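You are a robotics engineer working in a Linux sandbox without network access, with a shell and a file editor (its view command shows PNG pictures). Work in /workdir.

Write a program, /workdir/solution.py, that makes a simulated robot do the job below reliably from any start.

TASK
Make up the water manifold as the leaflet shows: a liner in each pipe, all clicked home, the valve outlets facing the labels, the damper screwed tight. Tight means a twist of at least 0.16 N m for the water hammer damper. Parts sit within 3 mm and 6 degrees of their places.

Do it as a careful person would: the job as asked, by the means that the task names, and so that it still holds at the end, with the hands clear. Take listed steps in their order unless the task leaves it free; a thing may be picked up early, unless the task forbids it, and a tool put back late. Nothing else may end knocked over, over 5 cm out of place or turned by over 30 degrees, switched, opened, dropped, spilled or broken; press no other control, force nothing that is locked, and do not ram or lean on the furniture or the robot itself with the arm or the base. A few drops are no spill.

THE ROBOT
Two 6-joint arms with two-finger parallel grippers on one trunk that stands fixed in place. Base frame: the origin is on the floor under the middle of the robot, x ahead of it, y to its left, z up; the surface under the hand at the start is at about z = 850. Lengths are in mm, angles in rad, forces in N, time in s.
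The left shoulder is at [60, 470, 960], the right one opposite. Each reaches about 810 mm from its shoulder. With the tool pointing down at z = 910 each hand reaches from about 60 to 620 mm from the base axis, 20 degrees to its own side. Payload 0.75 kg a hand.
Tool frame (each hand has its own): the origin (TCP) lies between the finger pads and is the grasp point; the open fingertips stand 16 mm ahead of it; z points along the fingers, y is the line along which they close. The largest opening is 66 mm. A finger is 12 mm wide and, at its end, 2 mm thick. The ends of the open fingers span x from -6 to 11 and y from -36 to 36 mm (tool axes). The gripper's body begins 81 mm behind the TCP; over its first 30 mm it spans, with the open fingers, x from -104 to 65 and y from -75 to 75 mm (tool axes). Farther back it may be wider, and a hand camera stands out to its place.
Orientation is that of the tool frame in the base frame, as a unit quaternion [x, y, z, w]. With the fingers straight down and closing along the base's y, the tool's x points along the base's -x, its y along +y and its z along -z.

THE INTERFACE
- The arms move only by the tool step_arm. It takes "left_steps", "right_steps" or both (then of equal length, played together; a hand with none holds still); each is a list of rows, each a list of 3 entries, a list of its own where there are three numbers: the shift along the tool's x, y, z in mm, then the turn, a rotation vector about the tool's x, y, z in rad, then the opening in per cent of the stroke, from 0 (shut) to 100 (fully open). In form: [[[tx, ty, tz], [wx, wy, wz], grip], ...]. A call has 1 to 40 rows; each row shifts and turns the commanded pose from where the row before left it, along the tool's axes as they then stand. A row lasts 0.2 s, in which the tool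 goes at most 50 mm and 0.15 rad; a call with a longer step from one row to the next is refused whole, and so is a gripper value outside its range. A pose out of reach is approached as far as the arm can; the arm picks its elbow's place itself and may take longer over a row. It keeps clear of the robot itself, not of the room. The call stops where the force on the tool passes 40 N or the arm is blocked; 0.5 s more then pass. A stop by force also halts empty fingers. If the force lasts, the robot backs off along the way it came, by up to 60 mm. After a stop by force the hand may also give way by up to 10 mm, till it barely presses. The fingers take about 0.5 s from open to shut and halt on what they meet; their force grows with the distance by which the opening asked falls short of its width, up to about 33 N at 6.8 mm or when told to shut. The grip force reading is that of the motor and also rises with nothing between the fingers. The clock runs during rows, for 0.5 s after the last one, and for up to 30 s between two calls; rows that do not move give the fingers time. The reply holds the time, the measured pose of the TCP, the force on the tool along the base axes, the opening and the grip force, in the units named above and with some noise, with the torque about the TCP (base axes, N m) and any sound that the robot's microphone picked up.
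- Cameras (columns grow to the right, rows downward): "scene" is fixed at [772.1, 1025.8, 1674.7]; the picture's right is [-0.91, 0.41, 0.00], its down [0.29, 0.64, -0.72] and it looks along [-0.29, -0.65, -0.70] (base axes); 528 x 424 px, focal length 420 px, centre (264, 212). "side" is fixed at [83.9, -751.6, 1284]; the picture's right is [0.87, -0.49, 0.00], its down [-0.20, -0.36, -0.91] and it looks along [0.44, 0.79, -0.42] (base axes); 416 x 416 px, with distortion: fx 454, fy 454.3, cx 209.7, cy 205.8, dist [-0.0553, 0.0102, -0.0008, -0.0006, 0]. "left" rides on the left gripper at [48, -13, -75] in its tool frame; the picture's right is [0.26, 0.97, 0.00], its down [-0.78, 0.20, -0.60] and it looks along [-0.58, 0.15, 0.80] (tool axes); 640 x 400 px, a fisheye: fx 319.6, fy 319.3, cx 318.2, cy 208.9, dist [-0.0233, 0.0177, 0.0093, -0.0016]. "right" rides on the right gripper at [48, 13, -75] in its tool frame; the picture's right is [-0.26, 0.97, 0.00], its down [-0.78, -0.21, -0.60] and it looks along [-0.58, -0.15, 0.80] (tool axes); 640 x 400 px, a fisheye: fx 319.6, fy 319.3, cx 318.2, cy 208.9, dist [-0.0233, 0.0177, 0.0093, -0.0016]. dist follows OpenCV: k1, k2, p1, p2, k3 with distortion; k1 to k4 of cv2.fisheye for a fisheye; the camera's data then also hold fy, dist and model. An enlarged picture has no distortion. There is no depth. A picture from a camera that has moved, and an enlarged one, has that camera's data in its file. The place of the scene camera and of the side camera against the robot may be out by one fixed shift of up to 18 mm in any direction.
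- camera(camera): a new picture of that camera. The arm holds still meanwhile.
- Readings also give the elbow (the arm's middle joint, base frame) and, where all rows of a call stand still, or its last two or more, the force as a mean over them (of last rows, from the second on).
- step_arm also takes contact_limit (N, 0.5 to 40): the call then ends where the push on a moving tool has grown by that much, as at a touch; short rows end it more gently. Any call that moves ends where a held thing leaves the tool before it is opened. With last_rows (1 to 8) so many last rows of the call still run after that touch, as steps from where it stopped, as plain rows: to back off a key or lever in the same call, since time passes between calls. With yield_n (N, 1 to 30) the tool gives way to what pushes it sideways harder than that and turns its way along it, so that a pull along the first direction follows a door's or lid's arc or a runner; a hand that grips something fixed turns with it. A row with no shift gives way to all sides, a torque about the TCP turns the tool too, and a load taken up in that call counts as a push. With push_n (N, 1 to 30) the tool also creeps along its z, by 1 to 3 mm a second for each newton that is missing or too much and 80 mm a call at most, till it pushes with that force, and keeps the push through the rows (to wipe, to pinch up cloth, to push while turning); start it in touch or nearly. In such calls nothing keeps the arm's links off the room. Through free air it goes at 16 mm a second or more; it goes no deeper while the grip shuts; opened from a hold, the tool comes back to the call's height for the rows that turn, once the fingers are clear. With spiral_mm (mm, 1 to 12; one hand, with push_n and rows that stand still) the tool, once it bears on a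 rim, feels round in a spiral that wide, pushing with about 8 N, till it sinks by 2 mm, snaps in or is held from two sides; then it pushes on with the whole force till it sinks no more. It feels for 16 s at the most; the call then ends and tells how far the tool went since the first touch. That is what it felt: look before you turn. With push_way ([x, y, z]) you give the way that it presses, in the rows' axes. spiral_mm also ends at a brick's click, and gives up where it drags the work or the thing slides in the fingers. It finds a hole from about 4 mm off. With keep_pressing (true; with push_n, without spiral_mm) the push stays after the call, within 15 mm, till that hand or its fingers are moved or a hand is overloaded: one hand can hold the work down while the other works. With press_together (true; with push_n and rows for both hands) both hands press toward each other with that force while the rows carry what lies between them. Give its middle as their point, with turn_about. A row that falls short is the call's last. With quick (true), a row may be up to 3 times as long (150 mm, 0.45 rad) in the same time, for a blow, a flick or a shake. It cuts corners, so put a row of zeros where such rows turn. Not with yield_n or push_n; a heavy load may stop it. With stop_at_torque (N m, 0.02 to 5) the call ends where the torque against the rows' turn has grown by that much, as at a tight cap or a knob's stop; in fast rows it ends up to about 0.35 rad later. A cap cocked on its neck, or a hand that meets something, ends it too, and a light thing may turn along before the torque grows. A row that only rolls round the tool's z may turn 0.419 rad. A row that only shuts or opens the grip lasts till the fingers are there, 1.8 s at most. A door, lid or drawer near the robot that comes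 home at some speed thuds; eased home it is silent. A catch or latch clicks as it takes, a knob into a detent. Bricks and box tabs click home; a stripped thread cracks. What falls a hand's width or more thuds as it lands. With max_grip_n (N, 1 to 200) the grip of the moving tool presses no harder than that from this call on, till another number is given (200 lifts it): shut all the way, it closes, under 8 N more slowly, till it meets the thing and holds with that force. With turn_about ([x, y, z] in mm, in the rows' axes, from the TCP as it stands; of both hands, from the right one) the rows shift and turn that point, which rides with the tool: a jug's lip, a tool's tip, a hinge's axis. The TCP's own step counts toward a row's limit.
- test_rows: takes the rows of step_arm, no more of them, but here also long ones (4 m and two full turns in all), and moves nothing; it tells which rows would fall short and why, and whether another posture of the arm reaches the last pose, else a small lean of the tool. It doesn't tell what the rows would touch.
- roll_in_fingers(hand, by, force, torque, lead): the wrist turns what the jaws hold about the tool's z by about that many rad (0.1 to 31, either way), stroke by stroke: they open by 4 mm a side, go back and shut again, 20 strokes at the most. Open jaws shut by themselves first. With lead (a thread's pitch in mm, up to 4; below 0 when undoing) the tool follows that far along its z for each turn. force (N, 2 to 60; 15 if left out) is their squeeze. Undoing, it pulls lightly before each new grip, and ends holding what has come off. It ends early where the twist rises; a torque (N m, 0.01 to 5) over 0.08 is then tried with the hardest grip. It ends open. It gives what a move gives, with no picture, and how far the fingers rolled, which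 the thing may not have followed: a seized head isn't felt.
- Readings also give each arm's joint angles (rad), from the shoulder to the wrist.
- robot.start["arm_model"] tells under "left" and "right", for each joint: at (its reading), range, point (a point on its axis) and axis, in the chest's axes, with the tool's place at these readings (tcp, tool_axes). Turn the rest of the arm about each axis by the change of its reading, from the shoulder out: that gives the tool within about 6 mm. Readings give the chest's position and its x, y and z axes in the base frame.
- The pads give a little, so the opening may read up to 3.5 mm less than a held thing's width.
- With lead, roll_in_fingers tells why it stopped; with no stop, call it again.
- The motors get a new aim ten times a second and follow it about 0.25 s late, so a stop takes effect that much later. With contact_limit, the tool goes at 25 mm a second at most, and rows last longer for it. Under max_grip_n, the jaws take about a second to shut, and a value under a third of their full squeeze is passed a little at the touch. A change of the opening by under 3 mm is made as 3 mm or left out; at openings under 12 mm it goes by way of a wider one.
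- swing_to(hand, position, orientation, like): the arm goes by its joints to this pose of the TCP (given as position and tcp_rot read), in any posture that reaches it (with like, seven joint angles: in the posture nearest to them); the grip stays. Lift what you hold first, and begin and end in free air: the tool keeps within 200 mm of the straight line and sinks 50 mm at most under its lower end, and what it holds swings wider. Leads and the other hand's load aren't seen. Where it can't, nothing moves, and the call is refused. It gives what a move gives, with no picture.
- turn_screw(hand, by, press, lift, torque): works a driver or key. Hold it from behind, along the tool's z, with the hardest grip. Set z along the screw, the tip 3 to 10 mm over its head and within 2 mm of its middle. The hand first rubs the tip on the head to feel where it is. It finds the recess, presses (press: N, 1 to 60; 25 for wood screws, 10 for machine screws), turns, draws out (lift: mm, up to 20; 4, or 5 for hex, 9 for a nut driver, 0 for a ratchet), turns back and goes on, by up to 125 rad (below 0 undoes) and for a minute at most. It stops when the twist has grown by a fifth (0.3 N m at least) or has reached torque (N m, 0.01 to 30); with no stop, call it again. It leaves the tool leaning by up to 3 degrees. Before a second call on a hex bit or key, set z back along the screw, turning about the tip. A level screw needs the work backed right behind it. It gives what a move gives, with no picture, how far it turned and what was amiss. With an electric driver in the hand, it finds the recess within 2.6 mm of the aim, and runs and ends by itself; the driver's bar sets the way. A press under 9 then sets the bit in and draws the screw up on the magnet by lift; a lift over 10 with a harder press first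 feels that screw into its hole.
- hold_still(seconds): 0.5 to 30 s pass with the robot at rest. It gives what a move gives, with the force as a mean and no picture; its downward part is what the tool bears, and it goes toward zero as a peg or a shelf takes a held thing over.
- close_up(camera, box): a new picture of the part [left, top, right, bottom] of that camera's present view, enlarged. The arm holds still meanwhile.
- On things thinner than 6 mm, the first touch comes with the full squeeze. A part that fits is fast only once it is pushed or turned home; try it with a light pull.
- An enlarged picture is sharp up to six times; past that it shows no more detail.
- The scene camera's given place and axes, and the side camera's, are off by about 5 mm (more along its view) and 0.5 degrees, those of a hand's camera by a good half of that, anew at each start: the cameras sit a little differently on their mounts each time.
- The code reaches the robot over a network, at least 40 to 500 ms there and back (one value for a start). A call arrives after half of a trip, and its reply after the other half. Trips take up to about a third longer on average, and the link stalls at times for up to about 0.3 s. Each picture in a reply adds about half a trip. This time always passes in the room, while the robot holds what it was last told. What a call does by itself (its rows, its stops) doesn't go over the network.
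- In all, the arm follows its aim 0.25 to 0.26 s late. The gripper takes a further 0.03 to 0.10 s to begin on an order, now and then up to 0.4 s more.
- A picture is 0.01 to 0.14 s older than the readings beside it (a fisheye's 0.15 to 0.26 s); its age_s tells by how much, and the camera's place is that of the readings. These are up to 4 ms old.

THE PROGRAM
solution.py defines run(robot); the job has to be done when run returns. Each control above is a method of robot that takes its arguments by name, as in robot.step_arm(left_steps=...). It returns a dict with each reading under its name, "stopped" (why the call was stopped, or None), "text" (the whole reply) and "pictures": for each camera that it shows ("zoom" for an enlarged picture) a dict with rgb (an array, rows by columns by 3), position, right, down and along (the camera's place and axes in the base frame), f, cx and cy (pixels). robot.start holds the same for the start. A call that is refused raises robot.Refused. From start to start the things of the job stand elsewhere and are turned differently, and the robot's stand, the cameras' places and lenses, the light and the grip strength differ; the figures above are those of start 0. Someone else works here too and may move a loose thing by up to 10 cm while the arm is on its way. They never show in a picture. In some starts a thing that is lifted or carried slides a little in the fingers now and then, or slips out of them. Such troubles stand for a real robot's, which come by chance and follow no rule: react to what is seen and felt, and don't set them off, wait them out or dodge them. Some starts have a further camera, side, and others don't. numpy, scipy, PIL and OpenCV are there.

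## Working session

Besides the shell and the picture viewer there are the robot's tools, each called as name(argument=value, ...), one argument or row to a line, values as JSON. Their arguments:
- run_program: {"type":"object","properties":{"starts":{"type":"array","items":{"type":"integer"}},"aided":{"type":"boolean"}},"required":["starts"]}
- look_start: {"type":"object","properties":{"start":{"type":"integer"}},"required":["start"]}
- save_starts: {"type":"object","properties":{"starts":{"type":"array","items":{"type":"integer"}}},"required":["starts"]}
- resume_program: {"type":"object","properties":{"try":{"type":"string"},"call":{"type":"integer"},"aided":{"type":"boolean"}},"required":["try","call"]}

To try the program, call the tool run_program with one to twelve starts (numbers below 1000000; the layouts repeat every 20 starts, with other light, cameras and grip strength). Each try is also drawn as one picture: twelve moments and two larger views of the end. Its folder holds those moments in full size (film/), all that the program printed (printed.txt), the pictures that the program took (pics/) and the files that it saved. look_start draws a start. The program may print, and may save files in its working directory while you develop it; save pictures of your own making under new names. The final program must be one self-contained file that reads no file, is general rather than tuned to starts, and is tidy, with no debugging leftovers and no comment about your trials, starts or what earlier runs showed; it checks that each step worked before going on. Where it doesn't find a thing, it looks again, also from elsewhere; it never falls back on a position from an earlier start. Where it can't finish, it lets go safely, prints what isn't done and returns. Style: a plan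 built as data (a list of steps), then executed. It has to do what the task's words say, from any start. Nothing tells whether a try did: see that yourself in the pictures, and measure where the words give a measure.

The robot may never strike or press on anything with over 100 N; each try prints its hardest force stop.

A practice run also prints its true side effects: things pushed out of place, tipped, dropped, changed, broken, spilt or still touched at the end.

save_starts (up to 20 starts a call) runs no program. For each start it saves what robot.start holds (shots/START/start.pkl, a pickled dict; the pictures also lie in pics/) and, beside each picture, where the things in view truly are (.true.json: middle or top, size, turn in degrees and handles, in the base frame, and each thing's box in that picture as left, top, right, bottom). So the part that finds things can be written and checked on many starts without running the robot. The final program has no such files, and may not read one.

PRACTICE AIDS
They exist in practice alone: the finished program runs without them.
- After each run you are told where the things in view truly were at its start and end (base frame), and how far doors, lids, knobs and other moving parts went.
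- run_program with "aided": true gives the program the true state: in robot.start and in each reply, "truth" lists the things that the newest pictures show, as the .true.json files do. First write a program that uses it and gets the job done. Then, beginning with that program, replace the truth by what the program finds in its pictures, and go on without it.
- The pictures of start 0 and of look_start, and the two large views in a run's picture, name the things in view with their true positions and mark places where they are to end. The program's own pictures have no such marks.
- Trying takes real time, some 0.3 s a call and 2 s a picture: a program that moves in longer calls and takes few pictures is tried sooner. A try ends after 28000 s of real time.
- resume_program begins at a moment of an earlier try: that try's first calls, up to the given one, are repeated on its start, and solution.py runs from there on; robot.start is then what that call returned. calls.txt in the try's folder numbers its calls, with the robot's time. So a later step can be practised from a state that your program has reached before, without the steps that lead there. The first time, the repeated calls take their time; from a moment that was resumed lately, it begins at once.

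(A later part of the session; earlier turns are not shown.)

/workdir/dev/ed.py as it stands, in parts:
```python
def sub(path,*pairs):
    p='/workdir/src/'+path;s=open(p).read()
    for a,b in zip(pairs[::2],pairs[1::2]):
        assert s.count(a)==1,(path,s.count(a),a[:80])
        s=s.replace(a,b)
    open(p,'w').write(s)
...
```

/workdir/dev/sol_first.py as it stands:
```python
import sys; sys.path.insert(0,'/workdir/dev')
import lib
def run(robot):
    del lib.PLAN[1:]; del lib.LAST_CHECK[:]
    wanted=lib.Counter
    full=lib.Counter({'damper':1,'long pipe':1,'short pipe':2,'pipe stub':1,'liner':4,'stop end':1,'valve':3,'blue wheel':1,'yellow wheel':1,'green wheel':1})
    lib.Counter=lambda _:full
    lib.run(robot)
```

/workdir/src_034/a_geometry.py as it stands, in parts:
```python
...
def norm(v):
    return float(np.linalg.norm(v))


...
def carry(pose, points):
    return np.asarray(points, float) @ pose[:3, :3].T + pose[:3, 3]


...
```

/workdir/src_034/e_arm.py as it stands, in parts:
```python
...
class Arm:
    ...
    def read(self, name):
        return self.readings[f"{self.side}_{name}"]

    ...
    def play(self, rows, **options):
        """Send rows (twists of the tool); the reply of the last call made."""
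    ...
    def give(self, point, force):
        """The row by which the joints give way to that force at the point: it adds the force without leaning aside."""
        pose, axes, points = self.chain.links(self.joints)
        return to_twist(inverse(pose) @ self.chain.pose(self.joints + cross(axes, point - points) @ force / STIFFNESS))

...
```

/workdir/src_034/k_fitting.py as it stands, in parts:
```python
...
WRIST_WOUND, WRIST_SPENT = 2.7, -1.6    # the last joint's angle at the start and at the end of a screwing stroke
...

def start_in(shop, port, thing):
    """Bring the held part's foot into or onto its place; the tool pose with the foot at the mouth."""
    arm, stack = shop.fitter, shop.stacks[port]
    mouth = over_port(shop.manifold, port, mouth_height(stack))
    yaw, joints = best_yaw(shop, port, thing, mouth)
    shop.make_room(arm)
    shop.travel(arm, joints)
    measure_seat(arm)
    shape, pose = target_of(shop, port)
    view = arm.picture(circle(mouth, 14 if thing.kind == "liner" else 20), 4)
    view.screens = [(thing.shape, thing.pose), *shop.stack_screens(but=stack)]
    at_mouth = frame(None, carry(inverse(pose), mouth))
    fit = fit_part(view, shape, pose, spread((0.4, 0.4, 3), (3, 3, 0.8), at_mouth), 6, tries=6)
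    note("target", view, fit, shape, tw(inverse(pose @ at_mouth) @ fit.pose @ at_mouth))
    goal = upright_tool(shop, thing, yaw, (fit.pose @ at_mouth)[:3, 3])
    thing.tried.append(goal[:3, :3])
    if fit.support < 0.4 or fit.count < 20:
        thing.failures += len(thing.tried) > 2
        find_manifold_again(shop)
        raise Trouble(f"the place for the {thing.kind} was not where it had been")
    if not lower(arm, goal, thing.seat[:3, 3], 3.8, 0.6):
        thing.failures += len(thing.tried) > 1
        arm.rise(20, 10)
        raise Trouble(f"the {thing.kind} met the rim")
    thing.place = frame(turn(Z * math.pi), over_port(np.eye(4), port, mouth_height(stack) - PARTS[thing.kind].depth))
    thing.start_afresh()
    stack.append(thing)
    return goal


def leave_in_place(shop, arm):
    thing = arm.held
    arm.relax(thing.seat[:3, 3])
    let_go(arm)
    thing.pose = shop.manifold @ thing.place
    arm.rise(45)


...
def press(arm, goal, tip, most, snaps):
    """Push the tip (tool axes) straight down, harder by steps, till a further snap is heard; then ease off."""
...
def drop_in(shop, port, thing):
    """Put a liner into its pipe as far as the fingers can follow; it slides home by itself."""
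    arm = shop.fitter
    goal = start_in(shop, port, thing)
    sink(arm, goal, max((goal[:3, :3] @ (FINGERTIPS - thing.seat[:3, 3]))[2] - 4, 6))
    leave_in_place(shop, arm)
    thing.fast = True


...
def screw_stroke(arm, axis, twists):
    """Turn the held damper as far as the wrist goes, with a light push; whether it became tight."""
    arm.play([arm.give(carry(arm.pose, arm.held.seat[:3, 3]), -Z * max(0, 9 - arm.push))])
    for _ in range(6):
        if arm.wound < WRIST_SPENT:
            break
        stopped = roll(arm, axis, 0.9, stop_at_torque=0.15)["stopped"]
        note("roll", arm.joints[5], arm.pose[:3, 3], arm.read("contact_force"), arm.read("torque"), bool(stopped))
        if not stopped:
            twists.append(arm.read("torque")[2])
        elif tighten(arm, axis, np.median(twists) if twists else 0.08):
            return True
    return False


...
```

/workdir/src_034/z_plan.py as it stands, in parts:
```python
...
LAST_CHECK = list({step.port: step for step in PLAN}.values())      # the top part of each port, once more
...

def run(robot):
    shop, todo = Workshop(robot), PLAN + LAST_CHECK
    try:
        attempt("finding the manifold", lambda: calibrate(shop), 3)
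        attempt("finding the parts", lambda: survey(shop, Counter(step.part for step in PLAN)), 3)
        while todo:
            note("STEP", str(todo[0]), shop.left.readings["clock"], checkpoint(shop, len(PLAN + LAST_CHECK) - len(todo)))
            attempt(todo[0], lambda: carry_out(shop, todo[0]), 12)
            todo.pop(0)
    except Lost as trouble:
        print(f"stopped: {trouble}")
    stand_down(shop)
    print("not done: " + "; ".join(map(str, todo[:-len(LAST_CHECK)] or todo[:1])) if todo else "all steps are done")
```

```bash
cd /workdir && python3 - <<'E'
import sys; sys.path.insert(0,'dev')
from ed import *
sub('k_fitting.py',
'''    arm.play([arm.give(carry(arm.pose, arm.held.seat[:3, 3]), -Z * max(0, 9 - arm.push))])
    for _ in range(6):
        if arm.wound < WRIST_SPENT:
            break
''','''    for _ in range(6):
        if arm.wound < WRIST_SPENT:
            break
        excess = arm.read("contact_force") - Z * 9
        if norm(excess) > 4:
            arm.play([arm.give(carry(arm.pose, arm.held.seat[:3, 3]), 0.7 * excess)])
''',
'''    start_in(shop, port, thing)
    screw_stroke(shop.fitter, thing.seat, [])
    leave_in_place(shop, shop.fitter)
''','''    arm = shop.fitter
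    press(arm, start_in(shop, port, thing), thing.seat[:3, 3], 14, arm.snaps)
    screw_stroke(arm, thing.seat, [])
    leave_in_place(shop, arm)
''')
E
diff -r src src_034; cat src/d_bench.py src/h_workshop.py
```

```text
diff -r src/k_fitting.py src_034/k_fitting.py
286a287
>     arm.play([arm.give(carry(arm.pose, arm.held.seat[:3, 3]), -Z * max(0, 9 - arm.push))])
290,292d290
<         excess = arm.read("contact_force") - Z * 9
<         if norm(excess) > 4:
<             arm.play([arm.give(carry(arm.pose, arm.held.seat[:3, 3]), 0.7 * excess)])
316,319c314,316
<     arm = shop.fitter
<     press(arm, start_in(shop, port, thing), thing.seat[:3, 3], 14, arm.snaps)
<     screw_stroke(arm, thing.seat, [])
<     leave_in_place(shop, arm)
---
>     start_in(shop, port, thing)
>     screw_stroke(shop.fitter, thing.seat, [])
>     leave_in_place(shop, shop.fitter)


# ---------------------------------------------------------------- what stands in the way

def box_points(low, high, pitch):
    """Points on the faces of a box."""
    grid = np.stack(np.meshgrid(*(np.linspace(a, b, max(2, round((b - a) / pitch) + 1)) for a, b in zip(low, high))), -1)
    points = grid.reshape(-1, 3)
    return points[((points == low) | (points == high)).any(1)]


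def finger_points():
    rows = []
    for z in (16, 12, 8, 4, 0, -5, -10, -16, -22, -30, -38, -46, -56, -68):
        back = FINGERTIP - z
        for x in np.linspace(max(-3.5 - 0.42 * back, -30), min(7 + 0.3 * back, 27), 3 + int(back) // 14):
            rows += [(x, y, z) for y in np.linspace(0.07 * back, min(1 + 0.47 * back, 26), 2 + int(back) // 25)]
    return np.array(rows)


FINGER_POINTS = finger_points()
BODY_POINTS = np.vstack([box_points((-42, -78, -100), (28, 78, -72), 11),      # rail
                         box_points((38, -28, -94), (65, 28, -68), 10),        # camera
                         box_points((-122, -26, -140), (-42, 26, -94), 13),    # bracket opposite the camera
                         box_points((-40, -36, -230), (28, 36, -100), 24)])    # wrist


def hand_points(opening):
    finger = FINGER_POINTS + Y * opening / 2
    return np.vstack([finger, finger * (1, -1, 1), BODY_POINTS])


class Relief:
    """How high things stand over each spot of the bench."""

    CELL = 2.0
    CORNER = vec(-100, -900)

    def __init__(self, level):
        self.level = level
        self.heights = np.full((550, 950), level, np.float32)

    def copy(self):
        other = Relief(self.level)
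        other.heights = self.heights.copy()
        return other

    def cells(self, points):
        index = np.rint((np.asarray(points)[..., :2] - self.CORNER) / self.CELL).astype(int)
        return np.clip(index[..., 0], 0, 549), np.clip(index[..., 1], 0, 949)

    def add_points(self, points):
        np.maximum.at(self.heights, self.cells(points), points[:, 2].astype(np.float32))

    def add_slab(self, corners, top, outside=False):
        mask = np.zeros(self.heights.shape, np.uint8)
        cv2.fillPoly(mask, [np.c_[self.cells(corners)[::-1]].astype(np.int32)], 1)
        covered = (mask > 0) != outside
        self.heights[covered] = np.maximum(self.heights[covered], top)

    def add_block(self, block, pose):
        (x0, y0, _), (x1, y1, top) = block.low, block.high
        self.add_slab(carry(pose, [(x0, y0, 0), (x1, y0, 0), (x1, y1, 0), (x0, y1, 0)]), pose[2, 3] + top)

    def merged(self, other):
        both = self.copy()
        np.maximum(both.heights, other.heights, out=both.heights)
        return both

    def grown(self, margin, rise=0.0):
        """The relief with everything on the bench wider by the margin and higher by the rise."""
        other, size = Relief(self.level), 2 * round(margin / self.CELL) + 1
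        other.heights = cv2.dilate(self.heights, cv2.getStructuringElement(cv2.MORPH_ELLIPSE, (size, size)))
        other.heights[other.heights > self.level + 1] += rise
        return other

    def gap(self, points):
        """The least height of the points over what is under them."""
        return float((points[..., 2] - self.heights[self.cells(points)]).min())

    def hits(self, points):
        """How many of the points lie in something that stands on the bench."""
        heights = self.heights[self.cells(points)]
        return int(((points[..., 2] < heights) & (heights > self.level + 1)).sum())


# ---------------------------------------------------------------- the workshop: what is where, and how to move in it

PARKS = {"left": frame(DOWN, (270, 260, 1150)), "right": frame(DOWN, (270, -400, 1150))}
SIGHT = {"left": unit(vec(-0.25, 0.05, 1)), "right": unit(vec(-0.25, -0.05, 1))}    # clear of the fingers, tool axes


class Workshop:
    def __init__(self, robot):
        readings = {k: v for k, v in robot.start.items() if k != "pictures"}
        self.left, self.right = self.arms = [Arm(robot, side, readings) for side in ("left", "right")]
        self.level, self.front = BENCH, NEAREST         # the bench's height and where it begins
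        self.fitter = self.left                         # the arm that fits the part that is next
        self.manifold = self.rack = self.leaflet = None
        self.things = []
        self.stacks = {port: [] for port in PORTS}      # what has been put on each port, from the bottom up
        self.lost = []                                  # things that were not found again where they had been
        self.touched = Relief(BENCH + 5)                # where a finger has met something unseen
        self.clutter = Relief(BENCH)                    # what may stand on the bench besides the known things
        self.clutter.heights[:] = BENCH + 140
        self.clutter.add_slab(np.array([(190, 380), (900, 380), (900, 900), (190, 900)]), BENCH + 270)

    def other(self, arm):
        return self.right if arm is self.left else self.left

    def arm_for(self, spot):
        return self.left if spot[1] > -40 else self.right

    def loose(self, kind):
        return [thing for thing in self.things if thing.kind == kind and thing.place is None and thing.holder is None]

    def move_manifold(self, pose):
        self.manifold = pose
        for thing in itertools.chain(*self.stacks.values()):
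            thing.pose = pose @ thing.place

    def add(self, thing):
        """Note a thing that has been found; one that stands in the rack stands on the rack's floor."""
        if self.rack is not None and stands(thing.pose):
            if np.all(np.abs(carry(inverse(self.rack), thing.middle) - RACK.middle)[:2] < (40, 80)):
                thing.pose = shifted(thing.pose, Z * (self.level + RACK.FLOOR - thing.points[:, 2].min()))
        self.things.append(thing)

    def lose(self, thing):
        """Forget a thing that is no longer where it was."""
        if thing.holder is not None:
            thing.pose, thing.holder.held = thing.holder.pose @ thing.seat, None
        self.lost.append(thing)
        for things in (self.things, *self.stacks.values()):
            if thing in things:
                things.remove(thing)

    def screens(self, but=()):
        """The fixtures and fitted parts, which hide what is behind them."""
        screens = [(block, self.manifold) for block in MANIFOLD.blocks]
        screens += [(LEAFLET, self.leaflet)] if self.leaflet is not None else []
        screens += [(block, self.rack) for block in RACK.blocks if self.rack is not None]
        return [screen for screen in screens if screen[0] not in but] + self.stack_screens(but)

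    def stack_screens(self, but=()):
        return [(thing.shape, thing.pose) for thing in itertools.chain(*self.stacks.values()) if thing not in but]

    def relief(self, but=()):
        """What is known to stand on the bench, and the robot's own shoulders."""
        relief = Relief(self.level)
        for shoulder in (arm.chain.points[1] for arm in self.arms):
            relief.add_slab(circle(shoulder, 45), shoulder[2] + 50)
        for fixture, pose in ((MANIFOLD, self.manifold), (RACK, self.rack), (LEAFLET, self.leaflet)):
            for block in fixture.blocks if pose is not None and fixture not in but else ():
                relief.add_block(block, pose)
        for thing in self.things:
            if thing.holder is None and thing not in but:
                relief.add_points(thing.points)
        return relief

    def airspace(self):
        """What a travelling hand stays above."""
        return self.relief().merged(self.clutter).merged(Relief(self.level + 40))

    def crowding(self, but=()):
        """A function that gives a cost for how near the points of a hand come to things."""
        known = self.relief(but)
        zones = [(known.grown(margin, margin / 2), weight) for margin, weight in ((14, 0.3), (9, 1), (5, 2.5), (2, 12))]
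        zones += [(self.clutter.grown(margin, margin / 2), weight) for margin, weight in ((8, 0.5), (2, 1.5))]
        zones += [(self.touched.grown(margin), weight) for margin, weight in ((6, 1), (2, 2), (0, 4))]
        return lambda points: sum(weight * math.log1p(zone.hits(points)) / 2 for zone, weight in zones)

    # -- moving

    def route(self, arm, goal, relief):
        """Waypoints up and across to a place over the goal, and from there down to it."""
        body = np.vstack([hand_points(arm.opening), hand_points(arm.grip * STROKE / 100), *arm.load_points()])
        up, down = arm.ladder(arm.joints, 252), arm.ladder(goal, 252)
        for margin in (24, 12, 4):
            grown = relief.grown(margin)
            free = [[i for i, joints in enumerate(rungs) if grown.gap(arm.points_at(joints, body)) > margin]
                    for rungs in (up, down)]
            for first, last in sorted(itertools.product(*free), key=sum):
                across = np.linspace(up[first], down[last], 3 + int(np.abs(up[first] - down[last]).max() / 0.04))
                if all(grown.gap(arm.points_at(joints, body)) > margin - 3 for joints in across[1:-1]):
                    return up[1:first + 1] + [down[last]], down[:last][::-1]
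        raise Trouble(f"no free way for the {arm.side} hand")

    def travel(self, arm, goal, relief=None):
        """Take the arm to these joint angles through free air."""
        if goal is None:
            raise Trouble(f"the {arm.side} hand does not reach that far")
        for waypoints in self.route(arm, goal, relief or self.airspace()):
            arm.follow(waypoints, 45.0 if arm.held is None else 32.0)

    def park(self, arm):
        self.travel(arm, arm.reach(PARKS[arm.side]))

    def make_room(self, arm):
        """Move the other arm out of this one's way."""
        other = self.other(arm)
        if (other.pose[1, 3] - PARKS[other.side][1, 3]) * np.sign(PARKS[other.side][1, 3]) < -30:
            self.park(other)

    def viewpoints(self, arm, target, distance, leans, rolls, asides=(0,)):
        """Joint angles, clear of everything, from which the camera sees the target past the fingers."""
        relief, found = self.airspace().grown(16), []
        body = np.vstack([hand_points(STROKE), *arm.load_points()])
        outward = turn(Z * heading(target - arm.chain.points[1]))
        for lean, aside, roll in itertools.product(leans, asides, rolls):
            rotation = outward @ turn(X * aside * DEG) @ turn(-Y * lean * DEG) @ turn(Z * roll * DEG) @ DOWN
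            joints = arm.reach(frame(rotation, target - rotation @ (SIGHT[arm.side] * distance + arm.mount[:3, 3])))
            if joints is not None and relief.gap(arm.points_at(joints, body)) > 20:
                found.append(joints)
        return found

    def face(self, arm, target, distance, dislike=lambda sight: angle(sight, -Z), asides=(0,)):
        """Bring the camera to about that distance from the target, along the line of sight that is least disliked."""
        def cost(joints):
            return dislike(arm.chain.pose(joints)[:3, :3] @ SIGHT[arm.side]) + 0.25 * np.abs(joints - arm.joints).max()

        self.make_room(arm)
        for stretch in (1, 1.25, 1.6):
            choices = self.viewpoints(arm, target, distance * stretch, range(-14, 60, 12), (0, -35, 35, -70, 70), asides)
            if choices:
                return self.travel(arm, min(choices, key=cost))
        raise Trouble("no place to look from")
```

```bash
cd /workdir && cat src/j_handling.py
```

```text
# ---------------------------------------------------------------- picking up, handing over, setting down

FINGERTIPS = vec(1.7, 0, FINGERTIP)
SPARE = 16.0        # where there is room, the jaws open this much wider than the part


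@dataclass(frozen=True)
class Part:
    """Where on its axis a part may be pinched (best first) from its top, side or foot, and how it is fitted."""
    width: float
    depth: float            # how far it goes into or onto what is under it
    top: tuple
    side: tuple
    foot: tuple = ()
    aside: float = 1.2      # from the tool's axis toward the middle of the pads

    @property
    def pinch(self):
        """The spot between the pads that holds it, tool axes."""
        return vec(self.aside, 0, 8)


PARTS = {
    "damper": Part(32.0, 13.0, top=(62,), side=(36,), aside=0.0),
    "long pipe": Part(15.0, 22.0, top=(113,), side=(60, 35, 85, 110), foot=(12,)),
    "short pipe": Part(15.0, 22.0, top=(69,), side=(35, 50, 15, 70), foot=(12,)),
    "pipe stub": Part(15.0, 22.0, top=(45,), side=(16, 42, 8, 50, 24, 34), foot=(10,)),
    "liner": Part(14.0, 25.0, top=(26, 29), side=(5, 1, 17, 12), foot=(-1,)),
    "valve": Part(25.0, 22.2, top=(33, 37), side=(11, 7)),
    "stop end": Part(25.0, 22.2, top=(20, 24), side=(6, 2, 23, 14), foot=(3, 0)),
    **{f"{colour} wheel": Part(32.5, 11.4, top=(15, 20), side=(9,), foot=(11,)) for colour in ("blue", "green", "yellow")},
}


def style_of(pitch):
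    """How a part is held whose axis makes that angle with the way back along the fingers."""
    return "top" if pitch < 45 * DEG else "foot" if pitch > 135 * DEG else "side"


def pitch_in_hand(thing):
    return angle(thing.seat[:3, 2], -Z)


def detour(part, by_fitter, style, height):
    """The work that is left after a hand has taken a part like that: it is to be held from its top by the fitter."""
    if style == "top":
        return 0 if by_fitter else 4.5
    if by_fitter:
        return 6 if style == "side" and part.foot and height >= part.foot[0] + 20 else 8
    return 3 if height <= part.top[0] - 14 else 7.5


def level_frame(thing):
    """A frame at the thing's middle with the base's axes, in the thing's frame."""
    return frame(thing.pose[:3, :3].T, thing.shape.middle)


@dataclass
class Hold:
    """A way to take a resting part: the jaws close across its axis."""
    thing: Thing
    arm: Arm
    yaw: float
    lean: float             # about the line along which the jaws close
    tilt: float             # about a lying part's axis
    height: float = 0.0
    opening: float = STROKE

    @property
    def rotation(self):
        pose = self.thing.pose
        bearing = heading(pose[:3, 2]) if not stands(pose) else heading(pose[:3, 0]) if self.thing.kind == "valve" else 0
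        return turn(Z * (bearing + self.yaw * DEG)) @ turn(X * self.tilt * DEG) @ turn(Y * self.lean * DEG) @ DOWN

    def shortfall(self, floor):
        """How far the fingers have to stay back from a full pinch, so as to stay just off the floor."""
        tips = (FINGER_POINTS[:6] + Y * self.opening / 2 - PARTS[self.thing.kind].pinch) * vec(1, 1, 1, 1, -1, 1).reshape(2, 1, 3)
        rotation = self.rotation
        return max(0, (carry(self.thing.pose, Z * self.height)[2] + (tips @ rotation[2]).min() - floor - 1) / rotation[2, 2])

    def tool(self, floor, back=0.0):
        grip = frame(self.rotation, carry(self.thing.pose, Z * self.height))
        return grip @ frame(None, -PARTS[self.thing.kind].pinch - Z * (back + self.shortfall(floor)))


def possible_holds(shop, thing):
    """(cost, hold) for each way of taking the thing, whatever reach and room may allow."""
    part, upright = PARTS[thing.kind], stands(thing.pose)
    arms = [arm for arm in shop.arms if norm(thing.middle - arm.chain.points[1]) < 720]
    yaws = range(0, 360, 15 if upright and thing.kind != "valve" else 180)
    for way in itertools.product(arms, yaws, (0, 8, -8, 16, -16, 25, -25), (0,) if upright else (0, 12, -12, 24, -24)):
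        arm, yaw, lean, tilt = way
        rotation = Hold(thing, *way).rotation
        axis = thing.pose[:3, 2] @ rotation
        style = style_of(angle(axis, -Z))
        cost = 0.045 * abs(lean) + 0.06 * abs(tilt) + 0.3 * min(angle(axis, -Z), abs(angle(axis, -Z) - math.pi / 2))
        cost += 2 * thing.failures + 2.5 * thing.tried_before(rotation)
        if style == "side" and axis[0] < 0 or style == "top" and thing.kind == "valve" and yaw == 0:
            cost += 0.7     # the camera would be on the far side from the top or the outlet
        if style == "top" and axis[0] > 0.1:
            cost += 2 * axis[0] + 9 * (axis[0] > 0.3 and thing.shape.length > 50)       # it would see the part end on
        for rank, height in enumerate(getattr(part, style)):
            yield cost + 0.25 * rank + detour(part, arm is shop.fitter, style, height), Hold(thing, *way, height)


def best_hold(shop, thing, crowding):
    """The cheapest hold of the thing: (cost, hold, joint angles for a look on the way in)."""
    best, floor = (math.inf, None, None), thing.points[:, 2].min()
    bodies = {PARTS[thing.kind].width + spare: extra for spare, extra in ((SPARE, 0), (10, 0.4), (5, 1.2))}
    bodies = [(opening, extra, np.vstack([hand_points(opening) - Z * back for back in (0, 25, 60)]))
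              for opening, extra in bodies.items()]
    for cost, hold in sorted(possible_holds(shop, thing), key=lambda entry: entry[0]):
        if cost >= best[0]:
            break
        arm, hold.opening = hold.arm, bodies[-1][0]
        joints = arm.reach(hold.tool(floor))
        above = None if joints is None else next(
            (q for q in (arm.reach(hold.tool(floor, back)) for back in (80, 55)) if q is not None), None)
        if above is None or abs(above[5] - joints[5]) > 1:
            continue
        cost += arm.strain(joints) + 0.03 * np.abs(above - arm.joints).max()
        for opening, extra, body in bodies:
            option = replace(hold, opening=opening)
            total = cost + extra + 0.8 * max(0, option.shortfall(floor) - 3) ** 2
            if total < best[0]:
                best = min(best, (total + crowding(arm.points_at(joints, body)), option, above), key=lambda entry: entry[0])
    return best


def end_for_end(thing):
    middle = frame(None, thing.shape.middle)
    return thing.pose @ middle @ frame(turn(X * math.pi)) @ inverse(middle)


def other_rests(thing, eye):
    """The thing in each way that it may rest, with its middle on the same line of sight."""
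    floor, ray = thing.points[:, 2].min(), thing.middle - eye
    for tilt, spin in RESTS[thing.kind]:
        for yaw in range(0, 360, 20) if tilt % 180 or thing.kind == "valve" else [0]:
            guess = Thing(thing.kind, resting(thing.shape, tilt, spin, yaw, Z * floor))
            yield Thing(thing.kind, shifted(guess.pose, eye + ray * (guess.middle[2] - eye[2]) / ray[2] - guess.middle))


def close_view(shop, arm, thing, border):
    view = arm.picture(carry(thing.pose, showing(thing.kind, thing.pose).skin[0][::9]), border)
    view.screens = shop.screens(but=[thing])
    return view


def resting_prior(thing, shift):
    return spread((1, 1, 8) if stands(thing.pose) else (4, 4, 7), (shift, shift, 2.5), level_frame(thing))


def inspect(shop, arm, thing, reach):
    """Measure a resting part from close by, and make sure of which end is which."""
    view, shape = close_view(shop, arm, thing, reach + 5), showing(thing.kind, thing.pose)
    guesses = [thing]
    if thing.kind in ("liner", "stop end") or "pipe" in thing.kind and not stands(thing.pose):
        guesses.append(Thing(thing.kind, end_for_end(thing)))
    fits = [fit_part(view, shape, guess.pose, resting_prior(guess, reach / 2), reach, tries=12, doubt=0.03 * (guess is not thing))
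            for guess in guesses]
    if best_fit(fits).support < 0.72 and reach > 5 and "pipe" not in thing.kind:
        fits += [fit_part(view, shape, guess.pose, resting_prior(guess, reach / 2), reach, doubt=0.06)
                 for guess in other_rests(thing, view.eye)]
    fit = best_fit(fits)
    note("inspect", view, fit, thing.kind, tw(inverse(thing.pose) @ fit.pose), [round(f.support, 2) for f in fits[:3]], len(fits))
    if fit.support < (0.45 if thing.quality >= SURE else 0.59):
        shop.lose(thing)
        raise Trouble(f"the {thing.kind} is not where it was seen")
    moved = angle(fit.pose[:3, 2], thing.pose[:3, 2]) > 15 * DEG or norm(fit.pose[:3, 3] - thing.pose[:3, 3]) > 9
    thing.pose = fit.pose
    return not moved


def feel_in(shop, hold, back):
    """Bring the open fingers round the part, up to so far back; note the place if they meet something else."""
    arm, thing = hold.arm, hold.thing
    if not arm.approach(hold.tool(thing.points[:, 2].min(), back)):
        note("blocked", arm.miss(hold.tool(thing.points[:, 2].min(), back))[3:], arm.read("torque"), arm.read("contact_force"), arm.pose[:3, 1])
        finger = box_points((-12, arm.opening / 2, 4), (12, arm.opening / 2 + 8, FINGERTIP), 1.5)
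        shop.touched.add_points(carry(arm.pose, np.vstack([finger, finger * (1, -1, 1)])))
        arm.glide(arm.pose @ frame(None, -Z * 35))
        raise Trouble(f"a finger met something beside the {thing.kind}")


def pick(shop, kind):
    """Take a loose part of that kind, with the hand and in the way that suit best."""
    for _ in range(4):
        rated = [(*best_hold(shop, thing, shop.crowding([thing])), thing) for thing in candidates(shop, kind)]
        _, hold, above, thing = min(rated, key=lambda entry: entry[0])
        if hold is None or thing.failures > 4:
            shop.lose(thing)
            raise Trouble(f"no hand gets at the {kind}")
        arm = hold.arm
        note("hold", kind, thing.middle, arm.side, style_of(angle(thing.pose[:3, 2], -hold.rotation[:, 2])), hold.yaw, hold.lean, hold.tilt, hold.height, hold.opening, min(r[0] for r in rated))
        thing.failures += 1
        thing.tried.append(hold.rotation)
        shop.make_room(arm)
        arm.aim_opening(hold.opening)
        shop.travel(arm, above)
        if inspect(shop, arm, thing, 12):
            feel_in(shop, hold, 24)
            if inspect(shop, arm, thing, 4):
                break
        thing.tried.pop()
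    else:
        raise Trouble(f"the {kind} does not look the same twice")
    feel_in(shop, hold, 0)
    take(arm, thing)
    thing.start_afresh()
    arm.rise(50 if stands(thing.pose) else 35, 15)
    measure_seat(arm)


def take(arm, thing):
    """Shut the jaws on the thing, or open them again if they meet something else."""
    width, opening = PARTS[thing.kind].width, arm.opening
    arm.set_opening(0)
    note("take", thing.kind, arm.opening, arm.read("grasp_force"), arm.read("contact_force"))
    if not width - 7.5 < arm.opening < width + 3:
        arm.set_opening(opening)
        raise Trouble(f"the jaws did not get the {thing.kind}")
    arm.held, arm.held_width = thing, arm.opening
    thing.holder, thing.seat = arm, inverse(arm.pose) @ thing.pose


def let_go(arm):
    thing, arm.held = arm.held, None
    thing.pose, thing.holder = arm.pose @ thing.seat, None
    arm.set_opening(arm.opening + SPARE)


def squared_up(seat, pinch):
    """The seat with the part's axis midway between the pads, and a frame there with z along that axis."""
    spot = carry(seat, Z * carry(inverse(seat), pinch)[2])
    axis = unit(seat[:3, 2] * (1, 0, 1))
    seat = frame(turn_onto(seat[:3, 2], axis), spot * (1, 0, 1)) @ frame(None, -spot) @ seat
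    return seat, inverse(seat) @ frame(np.c_[cross(Y, axis), Y, axis], spot * (1, 0, 1))


def measure_seat(arm):
    """See how the held part sits in the fingers now."""
    thing, fits = arm.held, []
    if not arm.still_holds():
        raise Trouble(f"the {thing.kind} has slipped out")
    thing.pose = arm.pose @ thing.seat
    view = arm.picture(thing.points[::9], 10)
    guesses = [thing.pose] + [end_for_end(thing)] * ("pipe" in thing.kind)
    for wide, (turned, guess), drop in itertools.product((1, 2.5), enumerate(guesses), (0, 5, 11)):
        if wide > 1 and best_fit(fits).support > 0.9:
            break
        seat, about = squared_up(inverse(arm.pose) @ shifted(guess, -Z * drop), PARTS[thing.kind].pinch)
        prior = spread((1.5 * wide ** 2, 3.5 * wide, 5 * wide), (2.5 * wide, 1.2, 3 * wide), about)
        fits.append(fit_part(view, thing.shape.aloft(), arm.pose @ seat, prior, 4, tries=3 if drop else 12 * round(wide),
                             doubt=0.004 * drop + 0.03 * (wide - 1) + 0.08 * turned))
    fit = best_fit(fits)
    note("seat", view, fit, thing.kind, tw(thing.seat), (inverse(arm.pose) @ fit.pose)[:3, 3] - thing.seat[:3, 3], (inverse(arm.pose) @ fit.pose)[:3, 2])
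    if fit.support < 0.45:
        thing.failures += 1
        raise Trouble(f"the {thing.kind} does not sit as expected in the fingers")
    thing.pose, thing.seat, thing.quality = fit.pose, inverse(arm.pose) @ fit.pose, max(thing.quality, fit.support)


def coaxial(rotation, thing, height, back=0.0):
    """The tool pose nearest in turn to the given one that pinches the thing from one end at that height."""
    axis = thing.pose[:3, 2]
    rotation = turn_onto(rotation[:, 2], axis * np.sign(rotation[:, 2] @ axis)) @ rotation
    return frame(rotation, carry(thing.pose, Z * height)) @ frame(None, -PARTS[thing.kind].pinch - Z * back)


def plan_meeting(shop, giver, end):
    """How one hand offers its part's top or foot to the other: (its tool's pose, the other tool's turn, height)."""
    thing, taker = giver.held, shop.other(giver)
    part, offered, toward = PARTS[thing.kind], inverse(thing.seat), np.sign(taker.chain.points[1, 1])
    giving, taking = hand_points(giver.opening + SPARE), hand_points(part.width + SPARE)
    fingers = cKDTree(carry(offered, np.vstack([giving, hand_points(giver.opening)])))
    flip = np.eye(3) if end == "top" else turn(X * math.pi)
    spins = (0, math.pi) if thing.kind == "valve" else heading(offered[:3, 1]) + np.arange(4) * math.pi / 2
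    grasps = []
    for (rank, height), spin in itertools.product(enumerate(getattr(part, end)), spins):
        grasp = coaxial(turn(Z * spin) @ flip @ DOWN, Thing(thing.kind, np.eye(4)), height)
        gap = fingers.query(carry(grasp, np.vstack([taking, hand_points(part.width - 2)])))[0].min()
        if gap > 3.5:
            grasps.append((0.4 * rank + 0.5 * max(0, 9 - gap) + 0.5 * (thing.kind == "valve" and spin == 0), grasp, height))
    airspace, options = shop.airspace().grown(24), []
    for (x, y, z), bearing, slope, roll in itertools.product(
            ((330, -70, 1010), (330, -70, 1060), (290, -30, 1110), (330, 40, 1010), (290, 40, 1060)) if grasps else (),
            (70, 90, 110, 130), (0, 30, 60), range(0, 360, 30)):
        rotation = turn(Z * toward * bearing * DEG) @ turn(Y * (90 - slope) * DEG) @ turn(Z * roll * DEG) @ flip
        pose = frame(rotation, (x, y * toward, z)) @ frame(None, -Z * thing.shape.length * (end == "foot"))
        ends = [giver.reach(pose @ offered @ frame(None, -Z * back)) for back in (0, 70)]
        if not all(q is not None and airspace.gap(giver.points_at(q, giving)) > 24 for q in ends) or norm(ends[0] - ends[1]) > 1:
            continue
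        for cost, grasp, height in grasps:
            both = [taker.reach(pose @ grasp @ frame(None, -Z * back)) for back in (0, 70)]
            if all(q is not None and airspace.gap(taker.points_at(q, taking)) > 10 for q in both) and norm(both[0] - both[1]) < 1:
                cost += giver.strain(ends[0]) + taker.strain(both[0]) + z / 200 - slope / 100 + 0.3 * (y > 0)
                options.append((cost, pose @ offered, (pose @ grasp)[:3, :3], height))
    note("meeting", end, len(grasps), len(options), *([min(options, key=lambda option: option[0])[1][:3, 2:].T] if options else []))
    return min(options, key=lambda option: option[0])[1:] if options else None


def hand_over(shop, giver, meeting):
    """The other hand takes the part from this one."""
    taker, thing = shop.other(giver), giver.held
    offer, rotation, height = meeting
    thing.failures += 1
    shop.make_room(giver)
    shop.travel(giver, giver.reach(offer))
    measure_seat(giver)
    airspace = shop.airspace()
    airspace.add_points(np.vstack([thing.points, carry(giver.pose, hand_points(giver.opening))]))
    taker.aim_opening(PARTS[thing.kind].width + SPARE)
    shop.travel(taker, taker.reach(coaxial(rotation, thing, height, 70)), airspace)
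    try:
        for back, reach in ((26, 12), (0, 4)):
            view = taker.picture(thing.points[::9], reach + 3)
            fit = fit_part(view, thing.shape.aloft(), thing.pose, spread(1.5, reach / 2, level_frame(thing)), reach, tries=10)
            note("taker", view, fit, thing.kind, tw(inverse(thing.pose) @ fit.pose))
            if fit.support < 0.4 or not giver.still_holds():
                raise Trouble(f"the {taker.side} hand does not see the {thing.kind} in the other")
            thing.pose = fit.pose
            taker.glide(coaxial(rotation, thing, height, back), 15)
            taker.settle(coaxial(rotation, thing, height, back))
        take(taker, thing)
    except Trouble:
        taker.glide(coaxial(rotation, thing, height, 70))
        shop.park(taker)
        raise
    giver.held = None
    thing.start_afresh()
    giver.set_opening(giver.opening + SPARE)
    giver.glide(giver.pose @ frame(None, -Z * 70))
    shop.park(giver)
    measure_seat(taker)


def holding(thing, axis, yaw):
    """The turn of the tool that gives the held part's axis that slope, with the fingers as far down as can be."""
    now = DOWN @ thing.seat[:3, 2]
    wanted = Z * axis if axis else unit(now * (1, 1, 0))
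    return turn(Z * yaw) @ turn_onto(now, wanted) @ DOWN


def resting_tool(shop, thing, rotation, spot):
    """The tool pose with that turn in which the held part, or else a fingertip, touches the bench at the spot."""
    points = np.vstack([carry(thing.seat, thing.shape.skin[0]), FINGER_POINTS]) @ rotation.T
    middle = rotation @ carry(thing.seat, thing.shape.middle)
    return frame(rotation, np.r_[spot - middle[:2], shop.level - points[:, 2].min()])


def free_spots(shop, arm):
    """(cost, spot) for the best few free places that this arm reaches, and the other one nearly."""
    taken = shop.relief().merged(shop.clutter)
    free = (taken.heights < shop.level + 3).astype(np.uint8)
    free[:taken.cells(vec(shop.front + 15, 0))[0]] = 0
    room, spots, best = cv2.distanceTransform(free, cv2.DIST_L2, 3) * Relief.CELL, [], []
    for spot in np.mgrid[230:480:10, -200:200:10].reshape(2, -1).T:
        own, other = (norm(spot - a.chain.points[1, :2]) for a in (arm, shop.other(arm)))
        if own < 600 and other < 650 and room[taken.cells(spot)] > 18:
            spots.append((60 / min(room[taken.cells(spot)], 70) + max(0, own - 550) / 40 + max(0, other - 550) / 60, spot))
    for cost, spot in sorted(spots, key=lambda entry: entry[0]):
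        if all(norm(spot - other) > 20 for _, other in best):
            best.append((cost, spot))
    return best[:12]


def set_down(shop, arm):
    """Put the held part where it is easily taken again: upright if it is held by an end, else lying."""
    thing, tip = arm.held, PARTS[arm.held.kind].pinch
    axis = {"top": 1, "side": 0, "foot": -1}[style_of(pitch_in_hand(thing))]
    crowding, body, options = shop.crowding(), np.vstack([hand_points(arm.opening + SPARE), *arm.load_points()]), []
    for cost, spot in free_spots(shop, arm):
        cost, turns = cost + 2 * sum(norm(spot - earlier) < 30 for earlier in thing.put_down_at), []
        for yaw in np.arange(0, 360, 30) * DEG:
            tool = resting_tool(shop, thing, holding(thing, axis, yaw), spot)
            joints = arm.reach(tool)
            if joints is not None and arm.reach(shifted(tool, Z * 35)) is not None:
                rolling = 40 * abs((tool @ thing.seat)[1, 2]) / (spot[0] - shop.front)      # it could roll toward the edge
                total = cost + rolling + arm.strain(joints) + crowding(arm.points_at(joints, body))
                turns.append((total, yaw, spot, tool @ thing.seat))
        options += sorted(turns, key=lambda option: option[0])[:1 if axis else 3]
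    if not options:
        raise Lost("there is no free place to put a part down")
    _, yaw, spot, _ = min(options, key=lambda option: option[0] + best_hold(shop, Thing(thing.kind, option[3]), crowding)[0])
    thing.put_down_at.append(spot)
    note("set down", thing.kind, arm.side, axis, spot, yaw / DEG)
    shop.make_room(arm)
    shop.travel(arm, arm.reach(shifted(resting_tool(shop, thing, holding(thing, axis, yaw), spot), Z * 30)))
    if thing.failures < 3:
        measure_seat(arm)
    if lower(arm, resting_tool(shop, thing, holding(thing, axis, yaw), spot), tip, 9, 3):
        shop.clutter.add_slab(circle(np.r_[spot, 0], 30), shop.level + 4)
        arm.rise(45)
        raise Trouble(f"nothing was felt under the {thing.kind}")
    let_go(arm)
    thing.pose = shifted(thing.pose, Z * (shop.level - thing.points[:, 2].min()))
    thing.start_afresh()
    arm.rise(45)


def lower(arm, goal, tip, depth, tolerance):
    """Come down on the goal and feel on past it; whether the tip (tool axes) went that much deeper unhindered."""
    level = carry(goal, tip)
    arm.glide(shifted(goal, Z * 13), 15)
    friction, waits = arm.push, 0
    for _ in range(40):
        off = carry(arm.pose, tip) - level
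        note("lower", off, arm.read("contact_force"), arm.miss(goal)[:3] / DEG)
        if off[2] < -depth:
            return norm(off[:2]) < tolerance + 2.5
        if off[2] > 6.5:
            friction = max(friction, min(arm.push, 14))
        if arm.push > max(friction, 3) + 6.5:
            return False
        waiting = -0.5 < off[2] < 5 and norm(off[:2]) > tolerance * (1 + waits / 8) and waits < 12
        waits += waiting
        shift = -off * (1, 1, 0) * (0.7 if off[2] > -1 else 0.3) - Z * (0 if waiting else 2.2)
        slant = arm.miss(goal)[:3] * 0.7 * (np.abs(arm.miss(goal)[:3]) > 0.7 * DEG)
        if arm.play([np.r_[slant, shift @ arm.pose[:3, :3] - cross(slant, tip)]])["stopped"]:
            raise Trouble(f"the {arm.side} hand was stopped")
    return False


def bring(shop, kind):
    """Get a part of that kind into the fitter's hand, held by its top."""
    for _ in range(9):
        arm = next((arm for arm in shop.arms if arm.held is not None), None)
        if arm is None:
            pick(shop, kind)
            continue
        thing, pitch = arm.held, pitch_in_hand(arm.held)
        if thing.failures < 2:
            if arm is shop.fitter and pitch < (12 if kind == "damper" else 35) * DEG:
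                return thing
            if style_of(pitch) in (("side",) if arm is shop.fitter else ("side", "foot")):
                meeting = plan_meeting(shop, arm, "foot" if arm is shop.fitter else "top")
                if meeting is not None:
                    hand_over(shop, arm, meeting)
                    continue
        set_down(shop, arm)
    raise Trouble(f"the {kind} could not be taken by its top")
```

```bash
cd /workdir && grep -H " fitted " runs/033_start*/notes.txt | grep False | cut -c1-200; python3 - <<'E'
import sys; sys.path.insert(0,'dev')
from ed import *
sub('z_plan.py',
'''def run(robot):
''','''def report(shop, todo):
    """Print what is not done, and which parts look home though they were not heard to click or felt to be tight."""
    unsure = [f"{thing.kind} on the {port} port" for port, stack in shop.stacks.items() for thing in stack if not thing.fast]
    if todo:
        print("not done: " + "; ".join(map(str, todo[:-len(LAST_CHECK)] or todo[:1])))
    if unsure:
        print("not known to be fast: " + "; ".join(unsure))
    if not todo and not unsure:
        print("all steps are done")


def run(robot):
''',
'''    print("not done: " + "; ".join(map(str, todo[:-len(LAST_CHECK)] or todo[:1])) if todo else "all steps are done")
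''','''    report(shop, todo)
''')
E
tail -30 src/z_plan.py; cp dev/sol_first.py solution.py; grep -n "class Thing" -A48 src/*.py | cut -c1-170
```

```text
runs/033_start40/notes.txt:233 fitted view fit 0.98/150  short pipe [ 0.19  0.55 -0.    0.1   0.02  1.68] [0.98, 0.97, 0.6, 0.52] False
                set_down(shop, arm)
            shop.park(arm)
        except (Lost, *TROUBLES) as trouble:
            print(f"the {arm.side} hand could not be put away: {trouble}")


def report(shop, todo):
    """Print what is not done, and which parts look home though they were not heard to click or felt to be tight."""
    unsure = [f"{thing.kind} on the {port} port" for port, stack in shop.stacks.items() for thing in stack if not thing.fast]
    if todo:
        print("not done: " + "; ".join(map(str, todo[:-len(LAST_CHECK)] or todo[:1])))
    if unsure:
        print("not known to be fast: " + "; ".join(unsure))
    if not todo and not unsure:
        print("all steps are done")


def run(robot):
    shop, todo = Workshop(robot), PLAN + LAST_CHECK
    try:
        attempt("finding the manifold", lambda: calibrate(shop), 3)
        attempt("finding the parts", lambda: survey(shop, Counter(step.part for step in PLAN)), 3)
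        while todo:
            note("STEP", str(todo[0]), shop.left.readings["clock"], checkpoint(shop, len(PLAN + LAST_CHECK) - len(todo)))
            attempt(todo[0], lambda: carry_out(shop, todo[0]), 12)
            todo.pop(0)
    except Lost as trouble:
        print(f"stopped: {trouble}")
    stand_down(shop)
    report(shop, todo)
src/g_finding.py:162:class Thing:
src/g_finding.py-163-    kind: str
src/g_finding.py-164-    pose: np.ndarray
src/g_finding.py-165-    quality: float = 1.0
src/g_finding.py-166-    holder: object = None       # the arm that has it
src/g_finding.py-167-    seat: np.ndarray = None     # its pose in that arm's tool frame
src/g_finding.py-168-    place: np.ndarray = None    # its pose on the manifold once it has been put there
src/g_finding.py-169-    fast: bool = False          # it was heard to snap or felt to be tight, or needs neither
src/g_finding.py-170-    failures: int = 0           # with the present grip, or at its present spot
src/g_finding.py-171-    tried: list = field(default_factory=list)       # turns of the hand that these failures came with
src/g_finding.py-172-    put_down_at: list = field(default_factory=list)
src/g_finding.py-173-
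src/g_finding.py-174-    @property
src/g_finding.py-175-    def shape(self):
src/g_finding.py-176-        return SHAPES[self.kind]
src/g_finding.py-177-
src/g_finding.py-178-    @property
src/g_finding.py-179-    def middle(self):
src/g_finding.py-180-        return carry(self.pose, self.shape.middle)
src/g_finding.py-181-
src/g_finding.py-182-    @property
src/g_finding.py-183-    def points(self):
src/g_finding.py-184-        return carry(self.pose, self.shape.skin[0])
src/g_finding.py-185-
src/g_finding.py-186-    def start_afresh(self):
src/g_finding.py-187-        self.failures, self.tried = 0, []
src/g_finding.py-188-
src/g_finding.py-189-    def tried_before(self, rotation):
src/g_finding.py-190-        return sum(np.trace(rotation.T @ other) > 2.97 for other in self.tried)
src/g_finding.py-191-
src/g_finding.py-192-
src/g_finding.py-193-def colour_matches(view, maps, scale, kind, level, within):
src/g_finding.py-194-    """Resting poses at which the picture has the colours of that kind of part, best first."""
src/g_finding.py-195-    shape, found = SHAPES[kind], []
src/g_finding.py-196-    stride, size = max(1, round(scale * shape.radius / 4.5)), int(scale * shape.radius) + 1
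src/g_finding.py-197-    own, wide = (cv2.blur(maps[LOOKS.index(shape.colour)], (k * size, k * size)) for k in (1, 5))
src/g_finding.py-198-    pixels = np.argwhere(((own > 0.3) & (own > wide + 0.12))[::stride, ::stride])[:, ::-1] * stride
src/g_finding.py-199-    for tilt, spin in RESTS[kind] if len(pixels) else ():
src/g_finding.py-200-        rest = resting(shape, tilt, spin, 0, Z * level)
src/g_finding.py-201-        shown = showing(kind, rest)
src/g_finding.py-202-        height = carry(rest, shown.middle)[2]
src/g_finding.py-203-        spots = view.on_level(pixels, height)
src/g_finding.py-204-        spots = spots[view.sees(spots) & within(spots)] - Z * (height - level)
src/g_finding.py-205-        turned = tilt % 180 or kind == "valve"
src/g_finding.py-206-        squares = np.floor(spots[:, :2] / (200 if turned else 40))
src/g_finding.py-207-        for square in np.unique(squares, axis=0):
src/g_finding.py-208-            some = spots[(squares == square).all(1)]
src/g_finding.py-209-            for yaw in range(0, 360, 15 if shape.length > 40 else 20) if turned else [0]:
src/g_finding.py-210-                pose = resting(shape, tilt, spin, yaw, some.mean(0))
```

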